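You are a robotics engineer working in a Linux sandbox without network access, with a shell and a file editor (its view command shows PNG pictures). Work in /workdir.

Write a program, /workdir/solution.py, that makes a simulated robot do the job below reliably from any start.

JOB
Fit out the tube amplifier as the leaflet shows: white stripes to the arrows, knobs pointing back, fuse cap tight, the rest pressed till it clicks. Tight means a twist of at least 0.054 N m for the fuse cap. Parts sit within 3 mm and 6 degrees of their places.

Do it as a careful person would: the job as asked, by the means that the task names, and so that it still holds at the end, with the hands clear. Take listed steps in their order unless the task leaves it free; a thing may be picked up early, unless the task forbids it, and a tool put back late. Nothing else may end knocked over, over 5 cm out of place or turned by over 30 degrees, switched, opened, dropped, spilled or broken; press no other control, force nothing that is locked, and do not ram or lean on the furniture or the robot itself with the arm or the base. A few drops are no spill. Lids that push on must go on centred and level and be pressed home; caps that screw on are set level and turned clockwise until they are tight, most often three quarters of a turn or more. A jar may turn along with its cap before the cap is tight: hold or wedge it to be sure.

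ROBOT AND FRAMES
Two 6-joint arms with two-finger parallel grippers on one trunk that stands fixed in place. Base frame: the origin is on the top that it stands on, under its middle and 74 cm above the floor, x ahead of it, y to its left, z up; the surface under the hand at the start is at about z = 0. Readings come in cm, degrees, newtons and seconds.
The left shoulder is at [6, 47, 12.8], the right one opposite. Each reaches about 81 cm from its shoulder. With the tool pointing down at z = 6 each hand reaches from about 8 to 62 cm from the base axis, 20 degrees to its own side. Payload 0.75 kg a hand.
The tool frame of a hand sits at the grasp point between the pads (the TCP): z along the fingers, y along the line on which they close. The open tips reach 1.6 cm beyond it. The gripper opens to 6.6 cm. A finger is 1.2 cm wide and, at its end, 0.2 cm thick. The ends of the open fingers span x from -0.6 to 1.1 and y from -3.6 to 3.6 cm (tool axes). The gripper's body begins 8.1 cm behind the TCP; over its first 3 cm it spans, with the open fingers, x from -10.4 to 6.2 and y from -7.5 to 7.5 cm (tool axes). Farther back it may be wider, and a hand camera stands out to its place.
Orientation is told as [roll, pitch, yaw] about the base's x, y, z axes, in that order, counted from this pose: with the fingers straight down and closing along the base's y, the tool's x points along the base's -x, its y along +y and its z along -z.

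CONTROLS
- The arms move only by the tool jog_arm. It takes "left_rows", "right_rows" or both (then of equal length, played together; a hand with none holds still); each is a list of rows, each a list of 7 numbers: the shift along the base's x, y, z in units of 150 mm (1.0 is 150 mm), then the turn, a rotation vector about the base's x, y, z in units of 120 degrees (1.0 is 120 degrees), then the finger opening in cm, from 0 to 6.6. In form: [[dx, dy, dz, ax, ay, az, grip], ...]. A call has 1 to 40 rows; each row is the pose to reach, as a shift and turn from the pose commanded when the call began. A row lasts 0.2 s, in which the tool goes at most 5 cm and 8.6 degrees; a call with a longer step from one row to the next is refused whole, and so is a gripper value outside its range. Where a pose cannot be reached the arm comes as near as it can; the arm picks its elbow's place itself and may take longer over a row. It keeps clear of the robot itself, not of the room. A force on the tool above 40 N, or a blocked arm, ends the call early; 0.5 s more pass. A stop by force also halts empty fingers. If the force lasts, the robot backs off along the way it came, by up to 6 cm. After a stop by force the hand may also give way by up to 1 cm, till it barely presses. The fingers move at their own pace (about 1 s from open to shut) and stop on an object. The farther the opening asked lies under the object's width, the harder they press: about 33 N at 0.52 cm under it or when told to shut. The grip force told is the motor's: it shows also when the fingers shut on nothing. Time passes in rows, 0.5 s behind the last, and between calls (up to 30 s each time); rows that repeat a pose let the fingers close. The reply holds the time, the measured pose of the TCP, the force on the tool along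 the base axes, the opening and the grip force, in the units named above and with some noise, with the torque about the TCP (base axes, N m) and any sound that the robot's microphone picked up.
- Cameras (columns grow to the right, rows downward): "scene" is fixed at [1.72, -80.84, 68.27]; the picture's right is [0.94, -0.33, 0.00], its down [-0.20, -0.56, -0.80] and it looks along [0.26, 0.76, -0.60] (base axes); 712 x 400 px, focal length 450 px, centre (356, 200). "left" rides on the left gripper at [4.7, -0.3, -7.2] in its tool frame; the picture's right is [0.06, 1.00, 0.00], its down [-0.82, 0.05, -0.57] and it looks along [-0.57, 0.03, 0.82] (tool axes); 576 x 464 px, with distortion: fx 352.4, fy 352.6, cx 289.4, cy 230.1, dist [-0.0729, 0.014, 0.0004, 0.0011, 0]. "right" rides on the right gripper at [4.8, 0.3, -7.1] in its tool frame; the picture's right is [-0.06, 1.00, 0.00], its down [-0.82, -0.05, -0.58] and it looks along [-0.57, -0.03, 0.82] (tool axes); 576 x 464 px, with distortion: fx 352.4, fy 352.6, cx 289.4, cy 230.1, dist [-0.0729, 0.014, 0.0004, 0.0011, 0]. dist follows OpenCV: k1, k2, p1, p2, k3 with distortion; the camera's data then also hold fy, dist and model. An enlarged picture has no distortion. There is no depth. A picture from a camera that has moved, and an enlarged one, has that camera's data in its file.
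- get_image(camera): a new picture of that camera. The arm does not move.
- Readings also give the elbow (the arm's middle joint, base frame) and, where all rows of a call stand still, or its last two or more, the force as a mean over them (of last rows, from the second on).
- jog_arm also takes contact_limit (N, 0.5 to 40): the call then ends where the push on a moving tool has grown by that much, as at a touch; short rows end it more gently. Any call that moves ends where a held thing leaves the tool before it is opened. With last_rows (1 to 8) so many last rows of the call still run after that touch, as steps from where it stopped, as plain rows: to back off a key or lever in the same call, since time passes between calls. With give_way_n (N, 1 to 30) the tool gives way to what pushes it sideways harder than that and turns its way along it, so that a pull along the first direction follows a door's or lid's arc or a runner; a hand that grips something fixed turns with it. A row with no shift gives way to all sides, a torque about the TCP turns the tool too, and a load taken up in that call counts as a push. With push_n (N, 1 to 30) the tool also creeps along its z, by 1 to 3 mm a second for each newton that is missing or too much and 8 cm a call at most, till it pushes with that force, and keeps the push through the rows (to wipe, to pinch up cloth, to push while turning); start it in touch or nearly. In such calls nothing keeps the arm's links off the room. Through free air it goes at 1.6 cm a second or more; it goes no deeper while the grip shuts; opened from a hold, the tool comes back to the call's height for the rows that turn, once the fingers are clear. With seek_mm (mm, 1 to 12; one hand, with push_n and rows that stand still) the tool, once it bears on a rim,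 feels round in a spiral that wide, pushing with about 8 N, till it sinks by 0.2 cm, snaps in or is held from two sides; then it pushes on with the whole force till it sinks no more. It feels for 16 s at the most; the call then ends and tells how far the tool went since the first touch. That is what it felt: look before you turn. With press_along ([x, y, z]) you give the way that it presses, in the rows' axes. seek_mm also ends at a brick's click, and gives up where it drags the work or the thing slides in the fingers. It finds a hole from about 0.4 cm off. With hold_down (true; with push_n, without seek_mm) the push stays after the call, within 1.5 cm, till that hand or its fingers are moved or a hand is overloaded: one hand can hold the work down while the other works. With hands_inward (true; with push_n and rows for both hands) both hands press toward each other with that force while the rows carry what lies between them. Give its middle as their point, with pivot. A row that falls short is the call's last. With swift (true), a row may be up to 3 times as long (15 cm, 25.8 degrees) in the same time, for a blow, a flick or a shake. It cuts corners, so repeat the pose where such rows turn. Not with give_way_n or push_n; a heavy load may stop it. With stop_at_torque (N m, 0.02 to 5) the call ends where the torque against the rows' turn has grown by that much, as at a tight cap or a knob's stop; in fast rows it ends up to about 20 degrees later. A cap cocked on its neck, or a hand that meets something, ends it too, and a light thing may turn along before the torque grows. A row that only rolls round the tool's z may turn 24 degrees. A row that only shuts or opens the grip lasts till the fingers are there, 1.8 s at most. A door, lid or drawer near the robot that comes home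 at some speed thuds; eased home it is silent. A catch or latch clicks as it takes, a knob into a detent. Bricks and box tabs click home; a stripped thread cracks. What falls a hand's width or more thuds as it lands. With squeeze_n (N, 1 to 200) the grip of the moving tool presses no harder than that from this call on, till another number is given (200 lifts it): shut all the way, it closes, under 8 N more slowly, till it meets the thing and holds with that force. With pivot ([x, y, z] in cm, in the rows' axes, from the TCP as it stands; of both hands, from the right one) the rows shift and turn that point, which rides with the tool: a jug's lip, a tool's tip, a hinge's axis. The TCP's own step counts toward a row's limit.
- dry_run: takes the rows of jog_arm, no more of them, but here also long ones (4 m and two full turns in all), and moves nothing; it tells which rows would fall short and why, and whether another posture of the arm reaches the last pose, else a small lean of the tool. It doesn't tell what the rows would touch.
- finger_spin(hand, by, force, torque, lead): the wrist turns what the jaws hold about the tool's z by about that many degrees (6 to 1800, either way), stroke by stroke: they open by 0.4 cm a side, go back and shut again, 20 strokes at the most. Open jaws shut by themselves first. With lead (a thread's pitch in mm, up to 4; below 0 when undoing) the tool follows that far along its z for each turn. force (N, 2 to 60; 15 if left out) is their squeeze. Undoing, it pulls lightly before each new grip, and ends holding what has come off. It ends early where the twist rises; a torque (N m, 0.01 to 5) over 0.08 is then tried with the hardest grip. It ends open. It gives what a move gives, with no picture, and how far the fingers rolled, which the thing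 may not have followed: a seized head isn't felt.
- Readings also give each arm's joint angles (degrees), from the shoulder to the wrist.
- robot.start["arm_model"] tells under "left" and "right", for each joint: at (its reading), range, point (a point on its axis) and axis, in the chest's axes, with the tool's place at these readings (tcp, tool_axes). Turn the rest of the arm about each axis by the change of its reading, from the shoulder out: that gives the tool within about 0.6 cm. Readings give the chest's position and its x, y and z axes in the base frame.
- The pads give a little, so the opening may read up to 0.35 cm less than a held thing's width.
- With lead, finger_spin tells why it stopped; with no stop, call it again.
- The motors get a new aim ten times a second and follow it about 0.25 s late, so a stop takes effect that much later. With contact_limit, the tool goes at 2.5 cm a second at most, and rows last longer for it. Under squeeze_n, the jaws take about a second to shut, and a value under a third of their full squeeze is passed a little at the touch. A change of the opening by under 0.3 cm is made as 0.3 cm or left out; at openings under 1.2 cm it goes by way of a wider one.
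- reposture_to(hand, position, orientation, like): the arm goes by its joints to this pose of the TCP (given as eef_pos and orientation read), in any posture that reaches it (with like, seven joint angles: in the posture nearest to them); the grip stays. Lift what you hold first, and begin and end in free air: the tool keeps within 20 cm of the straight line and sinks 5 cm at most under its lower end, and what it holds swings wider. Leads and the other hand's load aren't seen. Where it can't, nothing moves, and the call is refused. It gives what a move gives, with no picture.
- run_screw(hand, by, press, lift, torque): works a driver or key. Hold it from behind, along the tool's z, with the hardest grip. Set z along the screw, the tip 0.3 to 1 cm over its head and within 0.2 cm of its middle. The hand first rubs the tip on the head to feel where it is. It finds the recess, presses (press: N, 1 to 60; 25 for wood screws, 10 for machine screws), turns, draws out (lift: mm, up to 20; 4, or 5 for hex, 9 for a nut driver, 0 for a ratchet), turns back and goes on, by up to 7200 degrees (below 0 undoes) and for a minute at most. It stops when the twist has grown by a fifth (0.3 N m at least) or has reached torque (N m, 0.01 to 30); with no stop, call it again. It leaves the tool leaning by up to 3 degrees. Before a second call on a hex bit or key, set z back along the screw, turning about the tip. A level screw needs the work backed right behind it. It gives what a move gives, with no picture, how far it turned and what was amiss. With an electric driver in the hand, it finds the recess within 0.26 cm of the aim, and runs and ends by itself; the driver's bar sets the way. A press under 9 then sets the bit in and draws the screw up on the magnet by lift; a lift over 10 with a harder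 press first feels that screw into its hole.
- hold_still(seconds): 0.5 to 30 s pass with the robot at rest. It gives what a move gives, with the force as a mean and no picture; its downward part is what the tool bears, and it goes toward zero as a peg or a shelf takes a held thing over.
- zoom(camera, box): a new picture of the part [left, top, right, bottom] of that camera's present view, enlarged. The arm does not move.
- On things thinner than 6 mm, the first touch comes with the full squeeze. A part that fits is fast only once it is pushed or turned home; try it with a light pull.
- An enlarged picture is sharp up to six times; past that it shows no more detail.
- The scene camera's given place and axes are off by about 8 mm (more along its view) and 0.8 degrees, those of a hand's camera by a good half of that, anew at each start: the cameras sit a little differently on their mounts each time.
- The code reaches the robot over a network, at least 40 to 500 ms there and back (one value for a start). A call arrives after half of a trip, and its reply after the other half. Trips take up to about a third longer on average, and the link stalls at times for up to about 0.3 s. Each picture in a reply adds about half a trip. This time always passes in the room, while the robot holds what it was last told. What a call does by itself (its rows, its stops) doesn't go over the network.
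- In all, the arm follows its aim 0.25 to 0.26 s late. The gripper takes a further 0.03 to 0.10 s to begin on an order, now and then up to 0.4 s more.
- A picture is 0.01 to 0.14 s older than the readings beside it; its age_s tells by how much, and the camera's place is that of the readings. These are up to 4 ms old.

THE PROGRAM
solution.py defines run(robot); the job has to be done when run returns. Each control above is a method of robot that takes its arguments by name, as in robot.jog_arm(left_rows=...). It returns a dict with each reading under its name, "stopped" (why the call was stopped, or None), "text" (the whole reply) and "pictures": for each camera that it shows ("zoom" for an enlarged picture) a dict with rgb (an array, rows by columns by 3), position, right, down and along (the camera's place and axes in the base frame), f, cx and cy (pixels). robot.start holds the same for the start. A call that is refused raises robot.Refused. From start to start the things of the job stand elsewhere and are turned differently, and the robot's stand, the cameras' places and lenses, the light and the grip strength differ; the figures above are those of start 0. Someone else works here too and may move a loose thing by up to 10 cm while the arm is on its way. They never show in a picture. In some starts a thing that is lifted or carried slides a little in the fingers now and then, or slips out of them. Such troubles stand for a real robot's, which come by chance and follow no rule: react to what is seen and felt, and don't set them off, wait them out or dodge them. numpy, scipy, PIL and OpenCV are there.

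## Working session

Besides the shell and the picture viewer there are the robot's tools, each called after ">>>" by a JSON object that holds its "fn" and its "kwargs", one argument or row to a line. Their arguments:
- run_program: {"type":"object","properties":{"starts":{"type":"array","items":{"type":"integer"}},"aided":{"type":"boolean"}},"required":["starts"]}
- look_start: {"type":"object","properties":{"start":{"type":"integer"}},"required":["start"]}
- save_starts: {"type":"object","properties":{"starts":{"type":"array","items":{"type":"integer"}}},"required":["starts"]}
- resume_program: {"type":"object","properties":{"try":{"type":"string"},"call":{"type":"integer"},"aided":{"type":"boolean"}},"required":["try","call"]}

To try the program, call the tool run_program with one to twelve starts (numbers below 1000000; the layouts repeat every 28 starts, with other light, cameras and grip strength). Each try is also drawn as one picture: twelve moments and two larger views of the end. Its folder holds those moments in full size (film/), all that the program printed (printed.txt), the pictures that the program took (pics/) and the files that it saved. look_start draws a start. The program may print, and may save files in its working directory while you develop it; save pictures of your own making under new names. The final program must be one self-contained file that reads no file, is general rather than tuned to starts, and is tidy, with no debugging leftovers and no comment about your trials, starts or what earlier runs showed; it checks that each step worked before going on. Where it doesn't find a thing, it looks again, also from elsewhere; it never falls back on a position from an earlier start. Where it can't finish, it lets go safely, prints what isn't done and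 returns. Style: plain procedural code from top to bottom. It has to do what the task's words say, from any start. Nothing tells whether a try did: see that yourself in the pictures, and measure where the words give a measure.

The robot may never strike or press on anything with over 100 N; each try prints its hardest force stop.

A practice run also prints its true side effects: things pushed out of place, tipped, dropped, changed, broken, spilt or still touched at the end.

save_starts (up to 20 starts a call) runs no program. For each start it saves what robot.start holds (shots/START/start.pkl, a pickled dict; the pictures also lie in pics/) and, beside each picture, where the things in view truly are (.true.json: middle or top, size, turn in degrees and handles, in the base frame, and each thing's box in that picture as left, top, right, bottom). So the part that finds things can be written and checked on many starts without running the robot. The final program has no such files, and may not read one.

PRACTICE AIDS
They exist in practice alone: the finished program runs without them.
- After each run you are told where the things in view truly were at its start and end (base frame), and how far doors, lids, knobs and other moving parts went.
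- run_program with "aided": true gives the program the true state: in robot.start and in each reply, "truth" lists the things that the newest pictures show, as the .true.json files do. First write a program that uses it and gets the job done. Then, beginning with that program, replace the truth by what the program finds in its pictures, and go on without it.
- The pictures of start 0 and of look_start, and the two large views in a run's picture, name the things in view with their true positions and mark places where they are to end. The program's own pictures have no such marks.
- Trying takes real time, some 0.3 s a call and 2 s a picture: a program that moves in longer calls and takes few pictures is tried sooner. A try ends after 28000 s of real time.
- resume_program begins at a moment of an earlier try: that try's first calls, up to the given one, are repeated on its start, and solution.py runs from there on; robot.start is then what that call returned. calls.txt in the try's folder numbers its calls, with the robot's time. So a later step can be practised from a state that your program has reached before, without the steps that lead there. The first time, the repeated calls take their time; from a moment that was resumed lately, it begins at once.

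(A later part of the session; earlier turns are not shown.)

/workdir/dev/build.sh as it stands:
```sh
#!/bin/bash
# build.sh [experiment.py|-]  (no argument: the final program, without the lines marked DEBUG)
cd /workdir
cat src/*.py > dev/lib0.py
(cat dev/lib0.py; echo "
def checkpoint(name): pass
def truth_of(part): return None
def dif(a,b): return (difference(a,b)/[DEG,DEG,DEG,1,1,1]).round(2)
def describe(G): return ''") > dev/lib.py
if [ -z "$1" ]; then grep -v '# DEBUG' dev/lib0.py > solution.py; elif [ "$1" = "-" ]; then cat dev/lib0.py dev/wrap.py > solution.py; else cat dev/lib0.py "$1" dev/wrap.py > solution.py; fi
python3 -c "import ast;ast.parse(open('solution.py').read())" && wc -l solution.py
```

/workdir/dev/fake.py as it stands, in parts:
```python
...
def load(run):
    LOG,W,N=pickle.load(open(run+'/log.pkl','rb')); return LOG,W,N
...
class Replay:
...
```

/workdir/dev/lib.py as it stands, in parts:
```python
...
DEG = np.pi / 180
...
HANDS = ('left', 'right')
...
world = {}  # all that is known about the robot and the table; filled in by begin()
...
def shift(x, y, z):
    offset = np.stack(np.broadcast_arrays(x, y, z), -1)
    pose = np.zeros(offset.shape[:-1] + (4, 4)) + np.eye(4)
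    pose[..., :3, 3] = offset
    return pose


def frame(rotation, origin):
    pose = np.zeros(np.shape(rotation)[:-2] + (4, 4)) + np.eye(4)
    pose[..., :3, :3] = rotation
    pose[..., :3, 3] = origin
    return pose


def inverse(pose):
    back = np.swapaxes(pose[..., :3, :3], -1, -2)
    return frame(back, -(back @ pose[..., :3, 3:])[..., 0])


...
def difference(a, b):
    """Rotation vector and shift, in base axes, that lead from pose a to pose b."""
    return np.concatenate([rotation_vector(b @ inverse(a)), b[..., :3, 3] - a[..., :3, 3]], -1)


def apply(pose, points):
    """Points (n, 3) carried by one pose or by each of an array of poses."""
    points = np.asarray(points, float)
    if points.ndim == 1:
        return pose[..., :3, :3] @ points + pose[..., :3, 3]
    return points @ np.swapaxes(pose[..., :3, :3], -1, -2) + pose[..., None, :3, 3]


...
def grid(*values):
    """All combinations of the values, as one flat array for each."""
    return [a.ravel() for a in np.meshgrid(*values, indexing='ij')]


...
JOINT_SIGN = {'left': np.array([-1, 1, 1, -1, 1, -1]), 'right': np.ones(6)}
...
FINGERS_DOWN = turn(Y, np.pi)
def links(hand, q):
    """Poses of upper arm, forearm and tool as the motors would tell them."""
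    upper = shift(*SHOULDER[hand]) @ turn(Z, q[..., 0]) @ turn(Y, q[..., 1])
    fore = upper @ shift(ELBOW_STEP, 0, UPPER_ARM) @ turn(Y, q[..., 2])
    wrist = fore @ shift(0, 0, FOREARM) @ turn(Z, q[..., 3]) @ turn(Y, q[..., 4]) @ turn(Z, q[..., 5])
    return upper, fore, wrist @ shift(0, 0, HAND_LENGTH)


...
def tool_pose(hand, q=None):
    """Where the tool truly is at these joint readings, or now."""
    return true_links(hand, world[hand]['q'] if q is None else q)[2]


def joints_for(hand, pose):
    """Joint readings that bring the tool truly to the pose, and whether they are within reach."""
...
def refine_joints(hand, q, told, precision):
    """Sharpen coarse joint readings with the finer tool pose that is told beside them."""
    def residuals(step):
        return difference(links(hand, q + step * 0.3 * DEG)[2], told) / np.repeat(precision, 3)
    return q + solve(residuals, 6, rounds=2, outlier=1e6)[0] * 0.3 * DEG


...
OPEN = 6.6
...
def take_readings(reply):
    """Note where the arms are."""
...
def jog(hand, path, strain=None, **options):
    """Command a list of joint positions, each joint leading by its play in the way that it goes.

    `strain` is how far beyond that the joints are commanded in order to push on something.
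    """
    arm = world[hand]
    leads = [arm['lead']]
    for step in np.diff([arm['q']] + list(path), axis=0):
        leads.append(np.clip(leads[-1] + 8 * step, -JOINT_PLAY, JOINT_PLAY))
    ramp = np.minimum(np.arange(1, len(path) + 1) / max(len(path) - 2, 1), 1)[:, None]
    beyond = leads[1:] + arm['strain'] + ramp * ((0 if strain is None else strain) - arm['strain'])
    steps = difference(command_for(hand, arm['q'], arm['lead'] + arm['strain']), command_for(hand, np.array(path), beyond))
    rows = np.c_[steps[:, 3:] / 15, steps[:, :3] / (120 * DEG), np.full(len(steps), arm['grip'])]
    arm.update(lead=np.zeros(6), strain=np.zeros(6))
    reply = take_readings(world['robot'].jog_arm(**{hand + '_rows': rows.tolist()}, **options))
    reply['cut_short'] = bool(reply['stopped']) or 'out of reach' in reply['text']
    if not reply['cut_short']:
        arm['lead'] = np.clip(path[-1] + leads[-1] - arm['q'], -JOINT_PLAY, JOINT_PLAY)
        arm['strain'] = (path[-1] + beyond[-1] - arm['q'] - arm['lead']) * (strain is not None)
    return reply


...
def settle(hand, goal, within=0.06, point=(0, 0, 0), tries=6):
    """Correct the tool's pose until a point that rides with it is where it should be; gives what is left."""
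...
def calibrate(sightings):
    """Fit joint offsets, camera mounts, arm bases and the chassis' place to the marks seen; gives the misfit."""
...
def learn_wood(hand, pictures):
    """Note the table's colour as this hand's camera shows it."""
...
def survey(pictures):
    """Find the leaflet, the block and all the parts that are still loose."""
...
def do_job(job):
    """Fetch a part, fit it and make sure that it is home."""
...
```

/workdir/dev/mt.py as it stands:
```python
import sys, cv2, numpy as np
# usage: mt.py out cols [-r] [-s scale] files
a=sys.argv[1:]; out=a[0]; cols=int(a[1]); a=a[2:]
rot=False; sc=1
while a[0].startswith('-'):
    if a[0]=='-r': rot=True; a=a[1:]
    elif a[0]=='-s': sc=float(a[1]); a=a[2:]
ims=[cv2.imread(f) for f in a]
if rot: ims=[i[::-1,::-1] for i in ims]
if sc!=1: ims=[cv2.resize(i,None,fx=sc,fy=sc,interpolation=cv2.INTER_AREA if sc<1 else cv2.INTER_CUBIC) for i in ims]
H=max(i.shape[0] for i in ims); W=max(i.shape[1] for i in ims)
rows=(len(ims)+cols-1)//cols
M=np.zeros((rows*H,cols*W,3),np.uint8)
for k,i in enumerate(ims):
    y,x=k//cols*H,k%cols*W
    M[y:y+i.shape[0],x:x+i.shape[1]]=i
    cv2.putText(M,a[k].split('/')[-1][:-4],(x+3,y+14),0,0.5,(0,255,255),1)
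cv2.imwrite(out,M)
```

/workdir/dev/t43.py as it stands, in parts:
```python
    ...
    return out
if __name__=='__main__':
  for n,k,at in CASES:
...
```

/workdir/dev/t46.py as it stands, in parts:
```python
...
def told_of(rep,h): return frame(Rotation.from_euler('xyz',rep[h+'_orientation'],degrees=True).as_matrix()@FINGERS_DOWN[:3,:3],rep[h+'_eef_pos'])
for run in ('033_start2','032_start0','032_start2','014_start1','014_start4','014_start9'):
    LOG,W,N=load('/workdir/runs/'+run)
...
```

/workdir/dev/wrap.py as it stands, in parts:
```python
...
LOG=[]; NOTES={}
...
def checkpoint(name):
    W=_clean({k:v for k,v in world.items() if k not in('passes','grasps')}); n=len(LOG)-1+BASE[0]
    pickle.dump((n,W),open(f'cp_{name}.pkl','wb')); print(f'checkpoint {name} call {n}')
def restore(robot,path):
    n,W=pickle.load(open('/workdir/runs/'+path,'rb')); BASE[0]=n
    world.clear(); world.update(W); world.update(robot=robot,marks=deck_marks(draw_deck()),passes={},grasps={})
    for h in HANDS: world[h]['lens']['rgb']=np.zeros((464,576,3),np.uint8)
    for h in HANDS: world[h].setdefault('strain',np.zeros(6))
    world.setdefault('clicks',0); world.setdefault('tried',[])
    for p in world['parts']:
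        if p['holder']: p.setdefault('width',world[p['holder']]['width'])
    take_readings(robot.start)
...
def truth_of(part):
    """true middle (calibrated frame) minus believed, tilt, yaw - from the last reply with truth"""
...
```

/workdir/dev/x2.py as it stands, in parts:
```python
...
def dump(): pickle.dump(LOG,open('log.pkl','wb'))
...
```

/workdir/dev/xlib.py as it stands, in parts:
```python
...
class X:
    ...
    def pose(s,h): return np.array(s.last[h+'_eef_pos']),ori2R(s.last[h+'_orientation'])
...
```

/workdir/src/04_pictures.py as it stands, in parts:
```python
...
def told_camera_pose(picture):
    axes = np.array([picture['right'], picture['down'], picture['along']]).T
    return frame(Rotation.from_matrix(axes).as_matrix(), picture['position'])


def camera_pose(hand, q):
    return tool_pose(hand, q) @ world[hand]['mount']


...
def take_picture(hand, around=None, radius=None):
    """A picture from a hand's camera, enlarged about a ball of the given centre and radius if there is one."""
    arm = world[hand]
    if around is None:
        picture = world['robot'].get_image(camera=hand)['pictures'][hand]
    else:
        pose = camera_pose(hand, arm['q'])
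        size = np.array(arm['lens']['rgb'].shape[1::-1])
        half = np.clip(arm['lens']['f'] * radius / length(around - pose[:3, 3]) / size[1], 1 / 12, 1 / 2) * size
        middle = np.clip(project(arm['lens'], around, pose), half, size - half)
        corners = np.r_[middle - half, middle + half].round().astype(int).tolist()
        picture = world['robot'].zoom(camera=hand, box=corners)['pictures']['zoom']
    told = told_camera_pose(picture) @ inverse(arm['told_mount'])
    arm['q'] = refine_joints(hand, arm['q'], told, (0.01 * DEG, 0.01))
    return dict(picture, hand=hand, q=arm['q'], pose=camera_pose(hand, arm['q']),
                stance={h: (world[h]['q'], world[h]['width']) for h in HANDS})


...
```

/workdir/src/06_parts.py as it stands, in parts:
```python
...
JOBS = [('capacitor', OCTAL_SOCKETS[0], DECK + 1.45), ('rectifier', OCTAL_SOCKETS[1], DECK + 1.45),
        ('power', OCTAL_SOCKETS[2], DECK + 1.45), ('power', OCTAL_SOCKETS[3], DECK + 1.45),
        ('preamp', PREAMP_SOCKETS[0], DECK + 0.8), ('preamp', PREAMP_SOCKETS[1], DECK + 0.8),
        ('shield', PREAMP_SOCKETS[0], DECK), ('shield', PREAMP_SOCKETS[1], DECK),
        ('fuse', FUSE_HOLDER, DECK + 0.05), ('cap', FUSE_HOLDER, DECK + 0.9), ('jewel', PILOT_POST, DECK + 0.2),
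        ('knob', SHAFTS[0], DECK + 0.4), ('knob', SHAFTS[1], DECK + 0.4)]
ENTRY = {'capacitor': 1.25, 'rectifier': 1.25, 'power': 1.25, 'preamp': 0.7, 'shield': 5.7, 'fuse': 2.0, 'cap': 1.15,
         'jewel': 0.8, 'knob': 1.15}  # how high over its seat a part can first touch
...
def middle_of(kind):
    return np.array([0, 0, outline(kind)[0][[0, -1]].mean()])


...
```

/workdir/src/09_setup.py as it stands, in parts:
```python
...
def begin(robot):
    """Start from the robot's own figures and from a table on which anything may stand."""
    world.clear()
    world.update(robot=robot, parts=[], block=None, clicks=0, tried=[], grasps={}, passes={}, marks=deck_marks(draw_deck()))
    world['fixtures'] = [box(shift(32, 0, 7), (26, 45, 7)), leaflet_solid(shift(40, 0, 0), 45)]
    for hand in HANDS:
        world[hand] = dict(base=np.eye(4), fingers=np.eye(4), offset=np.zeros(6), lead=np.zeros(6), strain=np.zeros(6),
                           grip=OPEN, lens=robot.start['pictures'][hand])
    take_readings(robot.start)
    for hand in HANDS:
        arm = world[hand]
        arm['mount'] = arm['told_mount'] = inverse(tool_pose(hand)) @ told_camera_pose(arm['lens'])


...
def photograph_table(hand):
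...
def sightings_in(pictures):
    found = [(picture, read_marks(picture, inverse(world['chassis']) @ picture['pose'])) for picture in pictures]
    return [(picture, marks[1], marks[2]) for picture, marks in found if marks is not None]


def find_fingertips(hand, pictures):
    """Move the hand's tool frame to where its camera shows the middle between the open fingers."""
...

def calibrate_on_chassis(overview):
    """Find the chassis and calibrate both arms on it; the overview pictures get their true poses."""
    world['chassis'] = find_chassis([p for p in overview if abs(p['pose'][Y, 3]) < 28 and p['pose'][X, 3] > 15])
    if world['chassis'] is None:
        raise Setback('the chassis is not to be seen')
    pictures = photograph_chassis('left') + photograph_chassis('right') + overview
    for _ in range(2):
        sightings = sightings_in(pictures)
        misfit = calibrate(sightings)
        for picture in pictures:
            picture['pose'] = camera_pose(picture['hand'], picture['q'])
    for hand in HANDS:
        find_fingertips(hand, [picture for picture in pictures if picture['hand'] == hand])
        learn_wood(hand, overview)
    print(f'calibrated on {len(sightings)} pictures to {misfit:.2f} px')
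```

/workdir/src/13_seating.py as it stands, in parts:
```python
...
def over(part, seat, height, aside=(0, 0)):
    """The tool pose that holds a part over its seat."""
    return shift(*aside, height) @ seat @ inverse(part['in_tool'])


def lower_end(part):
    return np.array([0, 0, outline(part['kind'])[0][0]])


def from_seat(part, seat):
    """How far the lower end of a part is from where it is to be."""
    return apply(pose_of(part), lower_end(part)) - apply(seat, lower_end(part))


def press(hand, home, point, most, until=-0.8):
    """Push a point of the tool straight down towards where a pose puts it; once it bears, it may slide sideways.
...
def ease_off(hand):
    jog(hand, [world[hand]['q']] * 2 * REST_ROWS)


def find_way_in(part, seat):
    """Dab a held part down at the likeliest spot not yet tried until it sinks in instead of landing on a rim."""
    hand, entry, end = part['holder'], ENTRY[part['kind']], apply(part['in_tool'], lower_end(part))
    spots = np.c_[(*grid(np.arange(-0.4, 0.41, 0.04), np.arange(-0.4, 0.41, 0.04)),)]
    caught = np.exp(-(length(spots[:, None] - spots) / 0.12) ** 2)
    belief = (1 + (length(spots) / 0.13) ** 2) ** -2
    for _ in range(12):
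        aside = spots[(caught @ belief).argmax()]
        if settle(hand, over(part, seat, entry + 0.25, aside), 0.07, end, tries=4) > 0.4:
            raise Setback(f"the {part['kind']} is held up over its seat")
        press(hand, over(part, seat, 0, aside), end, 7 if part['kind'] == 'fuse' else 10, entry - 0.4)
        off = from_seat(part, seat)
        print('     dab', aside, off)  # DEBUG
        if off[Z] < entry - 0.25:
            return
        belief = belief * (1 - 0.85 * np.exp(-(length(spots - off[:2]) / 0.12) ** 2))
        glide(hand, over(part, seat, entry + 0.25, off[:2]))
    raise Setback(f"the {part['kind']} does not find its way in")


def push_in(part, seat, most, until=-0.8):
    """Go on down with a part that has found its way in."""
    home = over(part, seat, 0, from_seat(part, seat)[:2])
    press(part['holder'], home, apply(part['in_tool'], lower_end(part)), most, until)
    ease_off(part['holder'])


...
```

```bash
cd /workdir && cp -r src backup/src_3 && python3 - <<'E'
import re
def sub(f,a,b):
    s=open('src/'+f).read(); assert s.count(a)==1,(f,a,s.count(a)); open('src/'+f,'w').write(s.replace(a,b))
sub('04_pictures.py','''    told = told_camera_pose(picture) @ inverse(arm['told_mount'])
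    arm['q'] = refine_joints(hand, arm['q'], told, (0.01 * DEG, 0.01))
    return dict(picture, hand=hand, q=arm['q'], pose=camera_pose(hand, arm['q']),
                stance={h: (world[h]['q'], world[h]['width']) for h in HANDS})
''','''    picture = dict(picture, hand=hand, read=arm['q'])
    arm['q'] = place_picture(picture)
    return dict(picture, stance={h: (world[h]['q'], world[h]['width']) for h in HANDS})


def place_picture(picture):
    """Give a picture the joint positions that its camera's told pose stands for, and its true pose."""
    hand = picture['hand']
    told = shift(*-world[hand]['told_shift']) @ told_camera_pose(picture) @ inverse(world[hand]['told_mount'])
    picture['q'] = refine_joints(hand, picture['read'], told, (0.01 * DEG, 0.01))
    picture['pose'] = camera_pose(hand, picture['q'])
    return picture['q']
''')
sub('09_setup.py',"grip=OPEN, lens=","told_shift=np.zeros(3), grip=OPEN, lens=")
sub('09_setup.py','''def calibrate_on_chassis(overview):''','''def relate_camera(hand, pictures):
    """Split the told places of a hand's camera into a mount on the tool and a fixed shift in the base frame."""
    tools = links(hand, np.array([picture['read'] for picture in pictures]))[2]
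    places = np.array([picture['position'] for picture in pictures]) - tools[:, :3, 3]
    system = np.vstack([np.c_[tool[:3, :3], np.eye(3)] for tool in tools] + [0.15 * np.eye(6)[3:]])
    values = np.linalg.lstsq(system, np.r_[places.ravel(), 0, 0, 0], rcond=None)[0]
    world[hand]['told_mount'][:3, 3], world[hand]['told_shift'] = values[:3], values[3:]


def calibrate_on_chassis(overview):''')
sub('09_setup.py','''    for _ in range(2):
        sightings = sightings_in(pictures)
        misfit = calibrate(sightings)
        for picture in pictures:
            picture['pose'] = camera_pose(picture['hand'], picture['q'])
    for hand in HANDS:
        find_fingertips(hand, [picture for picture in pictures if picture['hand'] == hand])
        learn_wood(hand, overview)
''','''    by_hand = {hand: [picture for picture in pictures if picture['hand'] == hand] for hand in HANDS}
    for hand in HANDS:
        relate_camera(hand, by_hand[hand])
    for calibrating in (True, True, False):
        for picture in pictures:
            place_picture(picture)
        if calibrating:
            sightings = sightings_in(pictures)
            misfit = calibrate(sightings)
    for hand in HANDS:
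        find_fingertips(hand, by_hand[hand])
        learn_wood(hand, overview)
        print(hand, world[hand]['told_mount'][:3, 3], world[hand]['told_shift'], world[hand]['fingers'][:3, 3])  # DEBUG
''')
sub('06_parts.py',"'cap': 1.15,","'cap': 2.35,")
sub('06_parts.py',"DECK + 0.05)","DECK)")
sub('06_parts.py',"'fuse': 2.0,","'fuse': 2.05,")
sub('13_seating.py','''def find_way_in(part, seat):''','''def find_way_in(part, seat, entry):''')
sub('13_seating.py','''    hand, entry, end = part['holder'], ENTRY[part['kind']], apply''','''    hand, end = part['holder'], apply''')
s=open('src/13_seating.py').read().replace("    find_way_in(part, seat)\n    if world","    find_way_in(part, seat, ENTRY[kind])\n    if world").replace("    find_way_in(part, seat)\n    push_in(part, seat, 6","    find_way_in(part, seat, ENTRY['fuse'])\n    push_in(part, seat, 6"); open('src/13_seating.py','w').write(s)
E
sed -i "s/for h in HANDS: world\[h\].setdefault('strain',np.zeros(6))/for h in HANDS: world[h].setdefault('strain',np.zeros(6)); world[h].setdefault('told_shift',np.zeros(3))/" dev/wrap.py
cat > dev/e13.py <<'E'
def screw_on(part,seat):
    hand=part['holder']; R=world['robot']
    find_way_in(part,seat,ENTRY['cap'])
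    checkpoint('capover')
    end=apply(part['in_tool'],lower_end(part))
    print(settle(hand,over(part,seat,1.45),0.05,end))
    press(hand,over(part,seat,0),end,7,-1.0); ease_off(hand)
    take_picture(hand,apply(seat,middle_of('cap')),3); print(truth_of(part),from_seat(part,seat),world[hand]['q']/DEG)
    checkpoint('capon')
    for k in range(3):
        r=R.finger_spin(hand=hand,by=180,force=8,torque=0.06,lead=1.0); print(r['text'][:50], {k:v for k,v in r.items() if not k.startswith(('left','right','chest','pictures','truth','text'))})
        part['width']=0; take_readings(r); print(world[hand]['q']/DEG,r[hand+'_ft_torque'],r[hand+'_force'],r[hand+'_width'])
        take_picture(hand,apply(seat,middle_of('cap')),3); print(truth_of(part),from_seat(part,seat))
def measure_standing(*a): pass
def experiment(robot):
    begin(robot)
    overview = photograph_table('left') + photograph_table('right')
    calibrate_on_chassis(overview); survey(overview)
    for n in (8,9): print('==',n); do_job(JOBS[n])
E
dev/build.sh dev/e13.py
```

```text
2193 solution.py
```

>>> {"fn": "run_program", "kwargs": {
  "starts": [2,5],
  "aided": true
}}

```text
start 2: the program ran to its end; ended at 469 s after 179 calls; force stops 0; side effects: none; picture: runs/034_start2/film.png
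truly, at the start (base frame, cm): amplifier chassis middle [31.6, -7.5, 5.9], turned -89.0 degrees; filter capacitor middle [41.4, 33.8, 1.8], turned 91.0 degrees; brown-based rectifier tube middle [54.6, 21.2, 2.1], turned 45.0 degrees; black-based power tube middle [17.6, 32.6, 1.6], turned -124.0 degrees; black-based power tube middle [48.2, -12.2, 1.6], turned -100.0 degrees; small preamp tube middle [21.5, 18.5, 1.0], turned -104.0 degrees; small preamp tube middle [21.1, 13.0, 1.0], turned 53.0 degrees; tube shield middle [35.6, -41.0, 1.4], turned 148.0 degrees; tube shield middle [52.4, -39.1, 1.4], turned -158.0 degrees; fuse cap middle [29.6, -30.8, 1.4], turned 71.0 degrees; pilot lamp jewel middle [40.5, -26.7, 0.9], turned -72.0 degrees; pointer knob middle [48.7, -19.5, 1.0], turned -33.0 degrees; drilled tube block middle [33.0, 18.6, 1.0], turned -86.0 degrees; amplifier leaflet middle [66.0, -12.0, 13.3], turned -86.0 degrees
truly, at the end (base frame, cm): amplifier chassis middle [31.6, -7.5, 5.9], turned -89.0 degrees; glass fuse middle [24.9, -18.8, 6.8], turned -71.0 degrees; filter capacitor middle [41.4, 33.8, 1.8], turned 91.0 degrees; brown-based rectifier tube middle [54.6, 21.2, 2.1], turned 45.0 degrees; black-based power tube middle [17.6, 32.6, 1.6], turned -124.0 degrees; black-based power tube middle [48.2, -12.2, 1.6], turned -100.0 degrees; small preamp tube middle [21.5, 18.5, 1.0], turned -104.0 degrees; small preamp tube middle [21.1, 13.0, 1.0], turned 53.0 degrees; tube shield middle [35.6, -41.0, 1.4], turned 148.0 degrees; tube shield middle [52.4, -39.1, 1.4], turned -158.0 degrees; fuse cap middle [24.9, -18.8, 7.8], turned 81.0 degrees; pilot lamp jewel middle [40.5, -26.7, 0.9], turned -72.0 degrees; pointer knob middle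 [48.7, -19.5, 1.0], turned -33.0 degrees; drilled tube block middle [33.0, 18.5, 1.0], turned -85.0 degrees; amplifier leaflet middle [66.0, -12.0, 13.3], turned -86.0 degrees
  ]
right [ 4.75  0.28 -7.14] [ 0.15  0.04 -0.03] [0.14 0.01 0.  ]
calibrated on 24 pictures to 0.44 px
== 8
  rest fit 0.81 [0.17 0.11 0.09] t0 y-86
  pick right h3.1/t30/a75 1.2 2.2
  relook 0.85 [-0.03  0.08  0.01]
  hover right 1.2 [ 44. -13. 129.  30.  46. -64.]
  held 0.83 None [ 0.4   0.2  -0.81  0.01 -0.08  0.16] [-0.01  0.1  -0.09] t0 y-72
checkpoint hover8 call 115
   2.43:-1 2.01:1(0.14) 1.65:1 1.24:2 
     dab [-0. -0.] [0.02 0.05 1.24]
   1.24:2 0.84:2 0.45:2 0.04:6 
== 9
  rest fit 0.76 [-0.12  0.15  0.  ] t0 y71
  pick right h2.0/t0/a30 1.2 0.6
  relook 0.8 [-0.    0.06 -0.03]
  hover right 0.4 [  57.   -0.  110.   -0.   70. -153.]
  held 0.76 None [-0.11  1.37  0.17  0.08  0.06  0.12] [ 0.05  0.13 -0.1 ] t1 y-110
checkpoint hover9 call 158
   2.53:1 2.22:1(0.20) 1.85:0(0.11) 
     dab [-0. -0.] [-0.11  0.02  1.85]
checkpoint capover call 164
0.10801650991234091
   1.43:0(0.11) 1.28:11(0.26) 
[-0.07  0.08 -0.11] t2 y-107 [0.18 0.26 1.26] [  57.61    0.46  114.29   -1.41   62.64 -151.63]
checkpoint capon call 173
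  [174 finger_spin] the twist at the wrist rose to the torque asked for fingers rolled: 110.0 | strokes: 3 | stopped: the twist at the wrist rose to the torque asked for
time_s: 432.6
left_eef_pos: [22.72, 47.08, 30.35]
 {'stopped': 'the twist at the wrist rose to the torque asked for', 'time_s': 432.6, 'fingers rolled': 110.0, 'strokes': 3}
[  57.48    0.61  114.94   -0.74   62.17 -101.41] [0.01, -0.04, -0.02] [0.4, -0.1, -0.7] 3.55
[ 0.08  0.12 -0.41] t0 y142 [-0.07  0.05  0.86]
  [176 finger_spin] the twist at the wrist rose to the torque asked for fingers rolled: 14.0 | strokes: 2 | stopped: the twist at the wrist rose to the torque asked for
time_s: 451.6
left_eef_pos: [22.71, 47.1, 30.35]
l {'stopped': 'the twist at the wrist rose to the torque asked for', 'time_s': 451.6, 'fingers rolled': 14.0, 'strokes': 2}
[ 57.51   0.62 114.91  -0.62  62.08 -88.52] [0.05, 0.01, -0.04] [-0.3, -0.2, -0.5] 5.66
[ 0.12  0.08 -0.53] t0 y128 [-0.11  0.1   0.88]
  [178 finger_spin] the twist at the wrist rose to the torque asked for fingers rolled: 46.0 | strokes: 2 | stopped: the twist at the wrist rose to the torque asked for
time_s: 468.9
left_eef_pos: [22.71, 47.11, 30.35]
 {'stopped': 'the twist at the wrist rose to the torque asked for', 'time_s': 468.9, 'fingers rolled': 46.0, 'strokes': 2}
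[ 57.59   0.47 115.14  -0.65  61.39 -67.6 ] [0.05, 0.0, -0.05] [-0.8, -0.1, -0.3] 3.71
[ 0.12 -0.03 -0.49] t0 y81 [-0.09  0.22  0.84]
calls 180 cpu 54

start 5: the program ran to its end; ended at 255 s after 100 calls; force stops 0; side effects: none; picture: runs/034_start5/film.png
truly, at the start (base frame, cm): amplifier chassis middle [27.5, -8.0, 5.9], turned -90.0 degrees; filter capacitor middle [13.5, 12.8, 1.8], turned 69.0 degrees; brown-based rectifier tube middle [43.4, 12.2, 2.1], turned -38.0 degrees; black-based power tube middle [42.6, -2.1, 1.6], turned -125.0 degrees; black-based power tube middle [44.6, 6.2, 1.6], turned 84.0 degrees; small preamp tube middle [15.4, 29.0, 1.0], turned -74.0 degrees; small preamp tube middle [25.0, 33.1, 1.0], turned -78.0 degrees; tube shield middle [24.6, -50.9, 1.4], turned 174.0 degrees; tube shield middle [45.5, -36.5, 1.4], turned -128.0 degrees; fuse cap middle [13.4, -32.7, 1.4], turned 161.0 degrees; pilot lamp jewel middle [10.8, -14.8, 0.9], turned -94.0 degrees; pointer knob middle [38.5, -31.7, 1.0], turned -27.0 degrees; pointer knob middle [21.1, -28.0, 1.0], turned 29.0 degrees; drilled tube block middle [30.0, 19.1, 1.0], turned -83.0 degrees; amplifier leaflet middle [59.9, -2.8, 13.3], turned -92.0 degrees
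truly, at the end (base frame, cm): amplifier chassis middle [27.5, -8.0, 5.9], turned -90.0 degrees; glass fuse middle [22.6, 18.1, 2.0], turned -83.0 degrees; filter capacitor middle [13.5, 12.8, 1.8], turned 69.0 degrees; brown-based rectifier tube middle [43.4, 12.2, 2.1], turned -38.0 degrees; black-based power tube middle [42.6, -2.1, 1.6], turned -125.0 degrees; black-based power tube middle [44.6, 6.2, 1.6], turned 84.0 degrees; small preamp tube middle [15.4, 29.0, 1.0], turned -74.0 degrees; small preamp tube middle [25.0, 33.1, 1.0], turned -78.0 degrees; tube shield middle [24.6, -50.9, 1.4], turned 174.0 degrees; fuse cap middle [13.4, -32.7, 1.4], turned 161.0 degrees; pilot lamp jewel middle [10.8, -14.8, 0.9], turned -94.0 degrees; pointer knob middle [38.5, -31.7, 1.0], turned -27.0 degrees; pointer knob middle [21.1, -28.0, 1.0], turned 29.0 degrees; drilled tube block middle [30.0, 19.1, 1.0], turned -83.0 degrees; amplifier leaflet middle [59.9, -2.8, 13.3], turned -92.0 degrees
left [ 4.76 -0.28 -7.16] [ 0.02  0.08 -0.07] [0.15 0.05 0.  ]
right [ 4.74  0.28 -7.16] [ 0.01 -0.15 -0.03] [0.15 0.04 0.  ]
calibrated on 24 pictures to 0.26 px
== 8
  rest fit 0.83 [0.12 0.05 0.1 ] t0 y-83
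  pick right h3.1/t30/a270 1.2 2.0
  relook 0.88 [ 0.02 -0.02 -0.01]
Traceback (most recent call last):
  File "solution.py", line 2155, in run
    try: _main(Proxy(robot))
         ~~~~~^^^^^^^^^^^^^^
  File "solution.py", line 2124, in experiment
    for n in (8,9): print('==',n); do_job(JOBS[n])
                                   ~~~~~~^^^^^^^^^
  File "solution.py", line 2067, in do_job
    seat = bring_over(part, job)
  File "solution.py", line 1878, in bring_over
    pick_up(part, to_go)
    ~~~~~~~^^^^^^^^^^^^^
  File "solution.py", line 1791, in pick_up
    close_on(hand, part, *grip)
    ~~~~~~~~^^^^^^^^^^^^^^^^^^^
  File "solution.py", line 1752, in close_on
    ease_to(hand, seen @ grasp @ shift(0, 0, -2.5))
    ~~~~~~~^^^^^^^^^^^^^^^^^^^^^^^^^^^^^^^^^^^^^^^^
  File "solution.py", line 1733, in ease_to
    raise Setback(f'the {hand} hand was held up on its way')
<run_path>.Setback: the right hand was held up on its way

calls 101 cpu 50
```

```bash
cd /workdir && cat > dev/tl.py <<'E'
# tl.py run from to : timeline of calls
from data import *
run=sys.argv[1]; r=Replay('/workdir/runs/'+run); r.restore(); world['parts']=[]
a=int(sys.argv[2]); a=a if a>=0 else len(r.LOG)+a; b=int(sys.argv[3]) if len(sys.argv)>3 else len(r.LOG)
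for j in range(a,b):
    e=r.LOG[j]
    if isinstance(e[2],str): print(j,e[0],'REFUSED',e[2][:100]); continue
    if 'left_force' in e[2]:
        take_readings(e[2]); h=e[1].get('hand') or ('left' if 'left_rows' in e[1] else 'right'); rows=e[1].get(h+'_rows',[[0]*7]); T=tool_pose(h)
        print(j,e[0][:3],h[0],len(rows),'cmd',(np.array(rows[-1][:3])*15).round(2),(np.array(rows[-1][3:6])*120).round(1),'q',(world[h]['q']/DEG).round(1),'tcp',T[:3,3],'F',world[h]['force'],'w',world[h]['width'],e[2]['stopped'] or '',e[2].get('heard',''))
    else: print(j,e[0],e[1].get('camera'),r.F.get(j,'').split('/')[-1])
E
OMP_NUM_THREADS=1 python3 dev/tl.py 034_start5 -14; OMP_NUM_THREADS=1 python3 dev/tl.py 034_start2 158;  python3 - <<'E'
import pickle
L=pickle.load(open('/workdir/runs/034_start2/log.pkl','rb'))[0]
print(L[174][2]['text'])
for j in (173,174,175,176,177,178,179): print([t for t in L[j][2].get('truth',[]) if 'cap' in t['name'] and 'fuse' in t['name']])
E
```

```text
87 zoom left 112_zoom.png
88 jog l 17 cmd [14.32 24.69 27.39] [-29.8 -23.3  -6.8] q [-17.6 -30.4  95.2  -3.4  83.5 -18.6] tcp [31.56 37.53 37.22] F [-1.  -0.2 -1.5] w 6.6  
89 jog l 9 cmd [-8.94  9.44 -8.1 ] [13.6 20.2  1. ] q [  0.6 -40.6 110.1  -0.2  99.9   0.6] tcp [22.43 46.93 30.13] F [ 1.6 -0.7  1.7] w 6.6  
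90 jog r 3 cmd [0. 0. 0.] [0. 0. 0.] q [ -0.3 -39.3 109.5  -0.  100.1   0.8] tcp [ 22.79 -47.51  30.2 ] F [-0.1  0.8  1.7] w 1.77  
91 jog r 9 cmd [8.34 5.22 1.36] [ 13.9  -7.  -21.4] q [  6.1 -29.1 103.6   5.9  86.9  30.9] tcp [ 31.18 -42.51  30.88] F [-0.6 -1.4 -1.4] w 1.77  
92 jog r 28 cmd [ -6.16  55.92 -19.48] [ 30.2  39.5 -49.2] q [ 68.2  42.   53.6  16.2  57.3 144.3] tcp [25.01 13.66 10.8 ] F [-2.6 -4.6 -1.1] w 1.77  
93 jog r 5 cmd [-2.56  1.76 -1.93] [ 0.3  3.4 -1.7] q [ 70.3  44.9  51.7  17.6  56.2 148.1] tcp [22.74 15.24  9.07] F [-2.7 -3.9 -0.2] w 1.77  
94 zoom right 121_zoom.png
95 jog r 8 cmd [-0.02  1.19 -2.35] [ 0.7 -0.4  0.2] q [ 70.7  48.7  49.6  17.6  54.  148.2] tcp [22.77 16.39  6.52] F [-1.9 -4.9  0. ] w 1.77  
96 jog r 5 cmd [ 0.06 -0.32  0.26] [ 0.1  0.  -0.1] q [ 70.7  48.7  49.8  17.7  53.9 147.9] tcp [22.71 16.36  6.45] F [2.  2.6 1.5] w 1.77  
97 jog r 5 cmd [ 0.15 -0.33 -0.05] [-0.2  0.1 -0.3] q [ 70.7  48.7  51.8  18.2  53.  147.5] tcp [22.5  15.94  5.33] F [ 1.6  5.9 -1. ] w 1.77  
98 jog r 5 cmd [0.18 0.12 1.19] [ 0.7 -0.3 -0.3] q [ 70.6  48.2  51.5  17.9  53.7 147.7] tcp [22.61 15.86  5.97] F [-0.1  0.2 -1.3] w 1.77  
99 jog r 3 cmd [0. 0. 0.] [0. 0. 0.] q [ 70.6  48.   51.6  17.9  53.6 147.7] tcp [22.63 15.89  6.11] F [ 0.5  2.9 -1.9] w 1.77  
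100 jog r 6 cmd [ 0.02 -1.4   1.99] [-0.2  0.   0.4] q [ 70.1  43.7  55.1  18.2  53.9 147.2] tcp [22.73 14.79  8.58] F [ 1.5  6.4 -0.2] w 1.77  
158 jog l 11 cmd [-7.09 13.99 -2.4 ] [23.1 13.8 32.1] q [ -0.1 -40.2 109.6   0.1 100.4  -0.5] tcp [21.72 46.92 30.25] F [ 1.5  0.1 -0.1] w 6.59  
159 jog r 5 cmd [-0.24 -0.56 -1.72] [-0.8 -1.2 -0.9] q [  57.5   -0.3  112.7   -1.3   66.4 -152.1] tcp [ 24.28 -18.93  11.41] F [0.8 1.4 0.2] w 2.18  
160 jog r 5 cmd [0.17 0.36 0.49] [ 0.6 -0.4 -0.1] q [  57.6   -0.4  112.6   -1.5   66.6 -151.7] tcp [ 24.33 -18.94  11.49] F [ 0.9  0.  -0.5] w 2.18  
161 jog r 5 cmd [-0.03  0.23  0.05] [0.4 0.  0.6] q [  57.6   -0.4  112.3   -1.3   66.6 -151.7] tcp [ 24.33 -18.75  11.63] F [-1.7 -1.9 -1.2] w 2.18  
162 jog r 5 cmd [-0.16 -0.42 -0.46] [-0.8  0.2  0.2] q [  58.    -0.3  112.6   -1.9   66.3 -152. ] tcp [ 24.3  -18.78  11.49] F [0.2 0.6 0.9] w 2.18  
163 jog r 4 cmd [ 0.08 -0.05 -0.33] [ 0.3  0.4 -1.2] q [  58.    -0.2  113.1   -1.3   65.5 -151.6] tcp [ 24.14 -18.68  11.18] F [ 0.6 -0.3  0.9] w 2.18  
164 jog r 4 cmd [ 0.22 -0.16 -0.36] [-0.3 -0.2  0.4] q [  57.8    0.1  113.4   -1.4   64.9 -151.8] tcp [ 24.21 -18.75  10.81] F [-0.6  0.1  0.1] w 2.18  
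165 jog r 5 cmd [-0.14  0.12 -0.46] [ 0.1 -0.1 -0. ] q [  57.7    0.5  113.9   -1.3   64.1 -151.6] tcp [ 24.28 -18.73  10.41] F [0.6 0.2 0.1] w 2.18  
166 jog r 5 cmd [0.23 0.25 0.33] [ 0.3 -0.3  0.3] q [  57.7    0.6  113.8   -1.5   64.3 -151.8] tcp [ 24.26 -18.81  10.34] F [-0.9 -1.2 -1.2] w 2.18  
167 jog r 5 cmd [0.06 0.18 0.53] [ 1.2 -0.4 -0.7] q [  57.7    0.6  113.5   -1.1   64.4 -151.8] tcp [ 24.27 -18.63  10.5 ] F [ 0.1  0.2 -1.5] w 2.18  
168 jog r 5 cmd [-0.13 -0.43 -0.31] [-0.6  0.  -0. ] q [  57.7    0.3  113.9   -1.4   63.9 -151.5] tcp [ 24.32 -18.67  10.49] F [ 1.7  2.8 -0.1] w 2.18  
169 jog r 5 cmd [ 0.2   0.21 -0.21] [-0.5  0.3  0.5] q [  57.6    0.7  113.6   -1.4   64.3 -151.7] tcp [ 24.37 -18.73  10.38] F [-1.6 -1.9 -0.6] w 2.18  
170 jog r 5 cmd [-0.32 -0.17  0.21] [ 0.4 -0.2  0.3] q [  57.6    0.7  113.6   -1.6   64.3 -151.8] tcp [ 24.42 -18.73  10.39] F [0.9 2.9 0.1] w 2.18  
171 jog r 4 cmd [-0.2  -0.01 -1.21] [-0.7  0.7 -0.2] q [  57.6    0.5  114.2   -1.4   62.9 -151.8] tcp [ 24.46 -18.6   10.24] F [ 0.5 -0.1 10.7] w 2.15  
172 jog r 8 cmd [0.1  0.14 0.46] [ 0.7 -0.4 -0. ] q [  57.6    0.4  114.3   -1.4   62.8 -151.6] tcp [ 24.46 -18.58  10.24] F [1.3 0.6 6.6] w 2.15  
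173 zoom right 210_zoom.png
174 fin r 1 cmd [0 0 0] [0 0 0] q [  57.5    0.6  114.9   -0.7   62.2 -101.4] tcp [ 24.25 -18.79   9.81] F [ 0.4 -0.1 -0.7] w 3.55 the twist at the wrist rose to the torque asked for 
175 zoom right 213_zoom.png
176 fin r 1 cmd [0 0 0] [0 0 0] q [ 57.5   0.6 114.9  -0.6  62.1 -88.5] tcp [ 24.21 -18.75   9.82] F [-0.3 -0.2 -0.5] w 5.66 the twist at the wrist rose to the torque asked for 
177 zoom right 215_zoom.png
178 fin r 1 cmd [0 0 0] [0 0 0] q [ 57.6   0.5 115.1  -0.7  61.4 -67.6] tcp [ 24.2  -18.66   9.81] F [-0.8 -0.1 -0.3] w 3.71 the twist at the wrist rose to the torque asked for 
179 zoom right 218_zoom.png
time_s: 432.6
left_eef_pos: [22.72, 47.08, 30.35]
left_orientation: [0.0, -10.0, 0.8]
left_force: [0.4, 0.1, 0.1]
left_mean force: [0.12, -0.02, 0.03]
left_ft_torque: [0.01, 0.01, -0.01]
left_width: 6.59
left_grip_force: 0.1
left_joint angles: [-0.2, -40.3, 0.0, 109.8, -0.1, 100.5, 0.5]
left_elbow: [-8.8, 46.91, 39.5]
right_eef_pos: [24.54, -18.34, 9.84]
right_orientation: [-2.1, 1.1, 159.2]
right_force: [0.4, -0.1, -0.7]
right_mean force: [-0.24, -0.01, 0.11]
right_ft_torque: [0.01, -0.04, -0.02]
right_width: 3.55
right_grip_force: 0.1
right_joint angles: [57.5, 0.6, 0.0, 114.9, -0.8, 62.2, -101.4]
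right_elbow: [9.39, -41.7, 42.7]
chest position: [-0.0, -0.01, 12.81]
chest axes: [[1.0, 0.0, 0.0], [0.0, 1.0, 0.0], [0.0, 0.0, 1.0]]
fingers rolled: 110.0
strokes: 3
stopped: the twist at the wrist rose to the torque asked for
[{'name': 'fuse cap', 'centre': [25.0, -18.6, 8.6], 'size': [2.3, 2.3, 2.7], 'yaw': -107.0, 'tilt': 2, 'foot_top_z': [7.2, 10.0]}]
[{'name': 'fuse cap', 'centre': [24.9, -18.8, 7.9], 'size': [2.3, 2.3, 2.7], 'yaw': 142.0, 'tilt': 0, 'foot_top_z': [6.5, 9.2]}]
[{'name': 'fuse cap', 'centre': [24.9, -18.8, 7.9], 'size': [2.3, 2.3, 2.7], 'yaw': 142.0, 'tilt': 0, 'foot_top_z': [6.5, 9.2]}]
[{'name': 'fuse cap', 'centre': [24.9, -18.8, 7.8], 'size': [2.3, 2.3, 2.7], 'yaw': 128.0, 'tilt': 0, 'foot_top_z': [6.5, 9.2]}]
[{'name': 'fuse cap', 'centre': [24.9, -18.8, 7.8], 'size': [2.3, 2.3, 2.7], 'yaw': 128.0, 'tilt': 0, 'foot_top_z': [6.5, 9.2]}]
[{'name': 'fuse cap', 'centre': [24.9, -18.8, 7.8], 'size': [2.3, 2.3, 2.7], 'yaw': 81.0, 'tilt': 0, 'foot_top_z': [6.5, 9.2]}]
[{'name': 'fuse cap', 'centre': [24.9, -18.8, 7.8], 'size': [2.3, 2.3, 2.7], 'yaw': 81.0, 'tilt': 0, 'foot_top_z': [6.5, 9.2]}]
```

```bash
cd /workdir && rm -f view/a.png; python3 dev/mt.py view/a.png 4 -s 0.75 $(ls runs/034_start2/pics/*_zoom.png | tail -4)
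```

```text
(no output)
```

View /workdir/view/a.png

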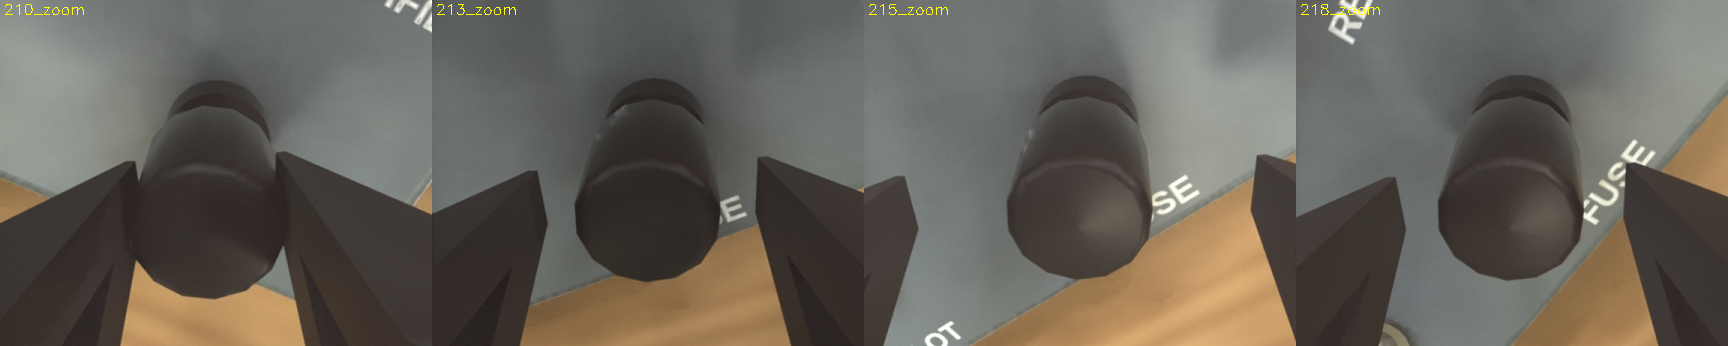

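```bash
cd /workdir && cat > dev/t47.py <<'E'
from data import *
import matplotlib; matplotlib.use('Agg'); import matplotlib.pyplot as plt
def told_of(rep,h): return frame(Rotation.from_euler('xyz',rep[h+'_orientation'],degrees=True).as_matrix()@FINGERS_DOWN[:3,:3],rep[h+'_eef_pos'])
def qof(rep,h): return refine_joints(h,np.array(rep[h+'_joint angles'])[[0,1,3,4,5,6]]*DEG*JOINT_SIGN[h],told_of(rep,h),(0.05*DEG,0.01))
def jac(h,q):
    return difference(links(h,q)[2],links(h,q+1e-5*np.eye(6))[2])/1e-5
def series(run):
    LOG,W,N=load('/workdir/runs/'+run); out=[]
    for h in HANDS:
        world[h]=dict(base=np.eye(4),fingers=np.eye(4),offset=np.zeros(6))
        C=told_of(LOG[0][2],h); q0=qof(LOG[0][2],h); seg=0
        for j,e in enumerate(LOG):
            if not isinstance(e[2],dict) or h+'_force' not in e[2] or j==0: continue
            rows=e[1].get(h+'_rows')
            if not rows: q0=qof(e[2],h); continue
            r=np.array(rows[-1]); C=frame(Rotation.from_rotvec(r[3:6]*120*DEG).as_matrix()@C[:3,:3],C[:3,3]+15*r[:3])
            q=qof(e[2],h)
            if e[2]['stopped'] or 'out of reach' in e[2]['text']: seg+=1
            F=np.array(e[2].get(h+'_mean force',e[2][h+'_force'])); w=np.r_[e[2][h+'_ft_torque'],np.array(e[2][h+'_force'])/100]
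            out.append(dict(h=h,j=j,seg=seg,q=q,q0=q0,qc=joints_for(h,C)[0],tau=jac(h,q)@w,n=len(rows),F=F)); q0=q
    return out
if __name__=='__main__':
    runs=['034_start5','034_start2','032_start0','032_start2','014_start4','014_start9']
    S={r:series(r) for r in runs}; pickle.dump(S,open('dev/series.pkl','wb'))
    fig,ax=plt.subplots(3,6,figsize=(22,11))
    for c,r in enumerate(runs):
        for k,jn in enumerate((0,1,2)):
            D=[d for d in S[r] if d['seg']==0 and abs(d['q']-d['q0'])[jn]>1.5*DEG and abs(d['F']).max()<9]
            q=np.array([d['q'] for d in D]); lag=np.array([d['qc']-d['q'] for d in D]); way=np.sign([(d['q']-d['q0'])[jn] for d in D])
            fore=q[:,1]+q[:,2]; hr=np.sin(fore)*np.cos(q[:,4])+np.cos(fore)*np.sin(q[:,4])*np.cos(q[:,3]); el=.55*np.sin(fore)+.11*hr
            ld=el+np.sin(q[:,1]+.2) if jn<2 else el
            left=np.array([d['h']=='left' for d in D])
            for m,s in ((left,'o'),(~left,'x')): ax[k,c].scatter(ld[m],lag[m,jn]/DEG,c=np.where(way[m]>0,'r','b'),s=12,marker=s)
            ax[k,c].set_title(f'{r} j{jn}'); ax[k,c].grid(); ax[k,c].set_ylim(-3,1.5)
    plt.tight_layout(); plt.savefig('view/a.png',dpi=75)
E
rm -f view/a.png; OMP_NUM_THREADS=1 python3 dev/t47.py
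```

```text
Traceback (most recent call last):
  File "/workdir/dev/t47.py", line 2, in <module>
    import matplotlib; matplotlib.use('Agg'); import matplotlib.pyplot as plt
    ^^^^^^^^^^^^^^^^^
ModuleNotFoundError: No module named 'matplotlib'
```

View /workdir/view/a.png

```text
The path /workdir/view/a.png does not exist. Please provide a valid path.
```

```bash
cd /workdir && cat > dev/plot.py <<'E'
import cv2, numpy as np
def scatter(x,y,c=None,title='',xl=None,yl=None,W=300,H=260):
    im=np.full((H,W,3),255,np.uint8); x=np.asarray(x,float); y=np.asarray(y,float)
    xl=xl or (x.min(),x.max()+1e-9); yl=yl or (y.min(),y.max()+1e-9)
    P=lambda a,b:(int(30+(a-xl[0])/(xl[1]-xl[0])*(W-35)),int(H-18-(b-yl[0])/(yl[1]-yl[0])*(H-36)))
    def ticks(l):
        s=10**np.floor(np.log10((l[1]-l[0])/3)); s*=[1,2,5,10][np.searchsorted([1.5,3,7],(l[1]-l[0])/5/s)]; return np.arange(np.ceil(l[0]/s),l[1]/s+1e-9)*s
    for t in ticks(xl): cv2.line(im,P(t,yl[0]),P(t,yl[1]),(220,)*3); cv2.putText(im,f'{t:g}',(P(t,0)[0]-8,H-4),0,.35,(0,0,0))
    for t in ticks(yl): cv2.line(im,P(xl[0],t),P(xl[1],t),(220,)*3); cv2.putText(im,f'{t:g}',(1,P(xl[0],t)[1]+4),0,.35,(0,0,0))
    for i,(a,b) in enumerate(zip(x,y)): cv2.circle(im,P(a,b),2,(0,0,0) if c is None else [(255,0,0),(0,0,255),(0,170,170),(200,0,200)][int(c[i])],-1)
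    cv2.putText(im,title,(32,12),0,.42,(0,0,0)); return im
def save(ims,cols,f='/workdir/view/a.png'):
    ims=list(ims)+[ims[0]*0]*(-len(ims)%cols); cv2.imwrite(f,np.vstack([np.hstack(ims[i:i+cols]) for i in range(0,len(ims),cols)]))
E
python3 - <<'E'
s=open('/workdir/dev/t47.py').read()
s=s.replace("import matplotlib; matplotlib.use('Agg'); import matplotlib.pyplot as plt","import plot")
s=s[:s.index("    fig,ax")]+'''    ims=[]
    for jn in (0,1,2):
        for r in runs:
            D=[d for d in S[r] if d['seg']==0 and abs(d['q']-d['q0'])[jn]>1.5*DEG and abs(d['F']).max()<9]
            q=np.array([d['q'] for d in D]); lag=np.array([d['qc']-d['q'] for d in D]); way=np.sign([(d['q']-d['q0'])[jn] for d in D])
            fore=q[:,1]+q[:,2]; hr=np.sin(fore)*np.cos(q[:,4])+np.cos(fore)*np.sin(q[:,4])*np.cos(q[:,3]); el=.55*np.sin(fore)+.11*hr
            ld=el+np.sin(q[:,1]+.2) if jn<2 else el
            left=np.array([d['h']=='left' for d in D])
            ims.append(plot.scatter(ld,lag[:,jn]/DEG,(way>0)+2*left,f'{r} j{jn}',yl=(-3,1.5)))
    plot.save(ims,6)
'''
open('/workdir/dev/t47.py','w').write(s)
E
rm -f view/a.png; OMP_NUM_THREADS=1 python3 dev/t47.py
```

```text
(no output)
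```

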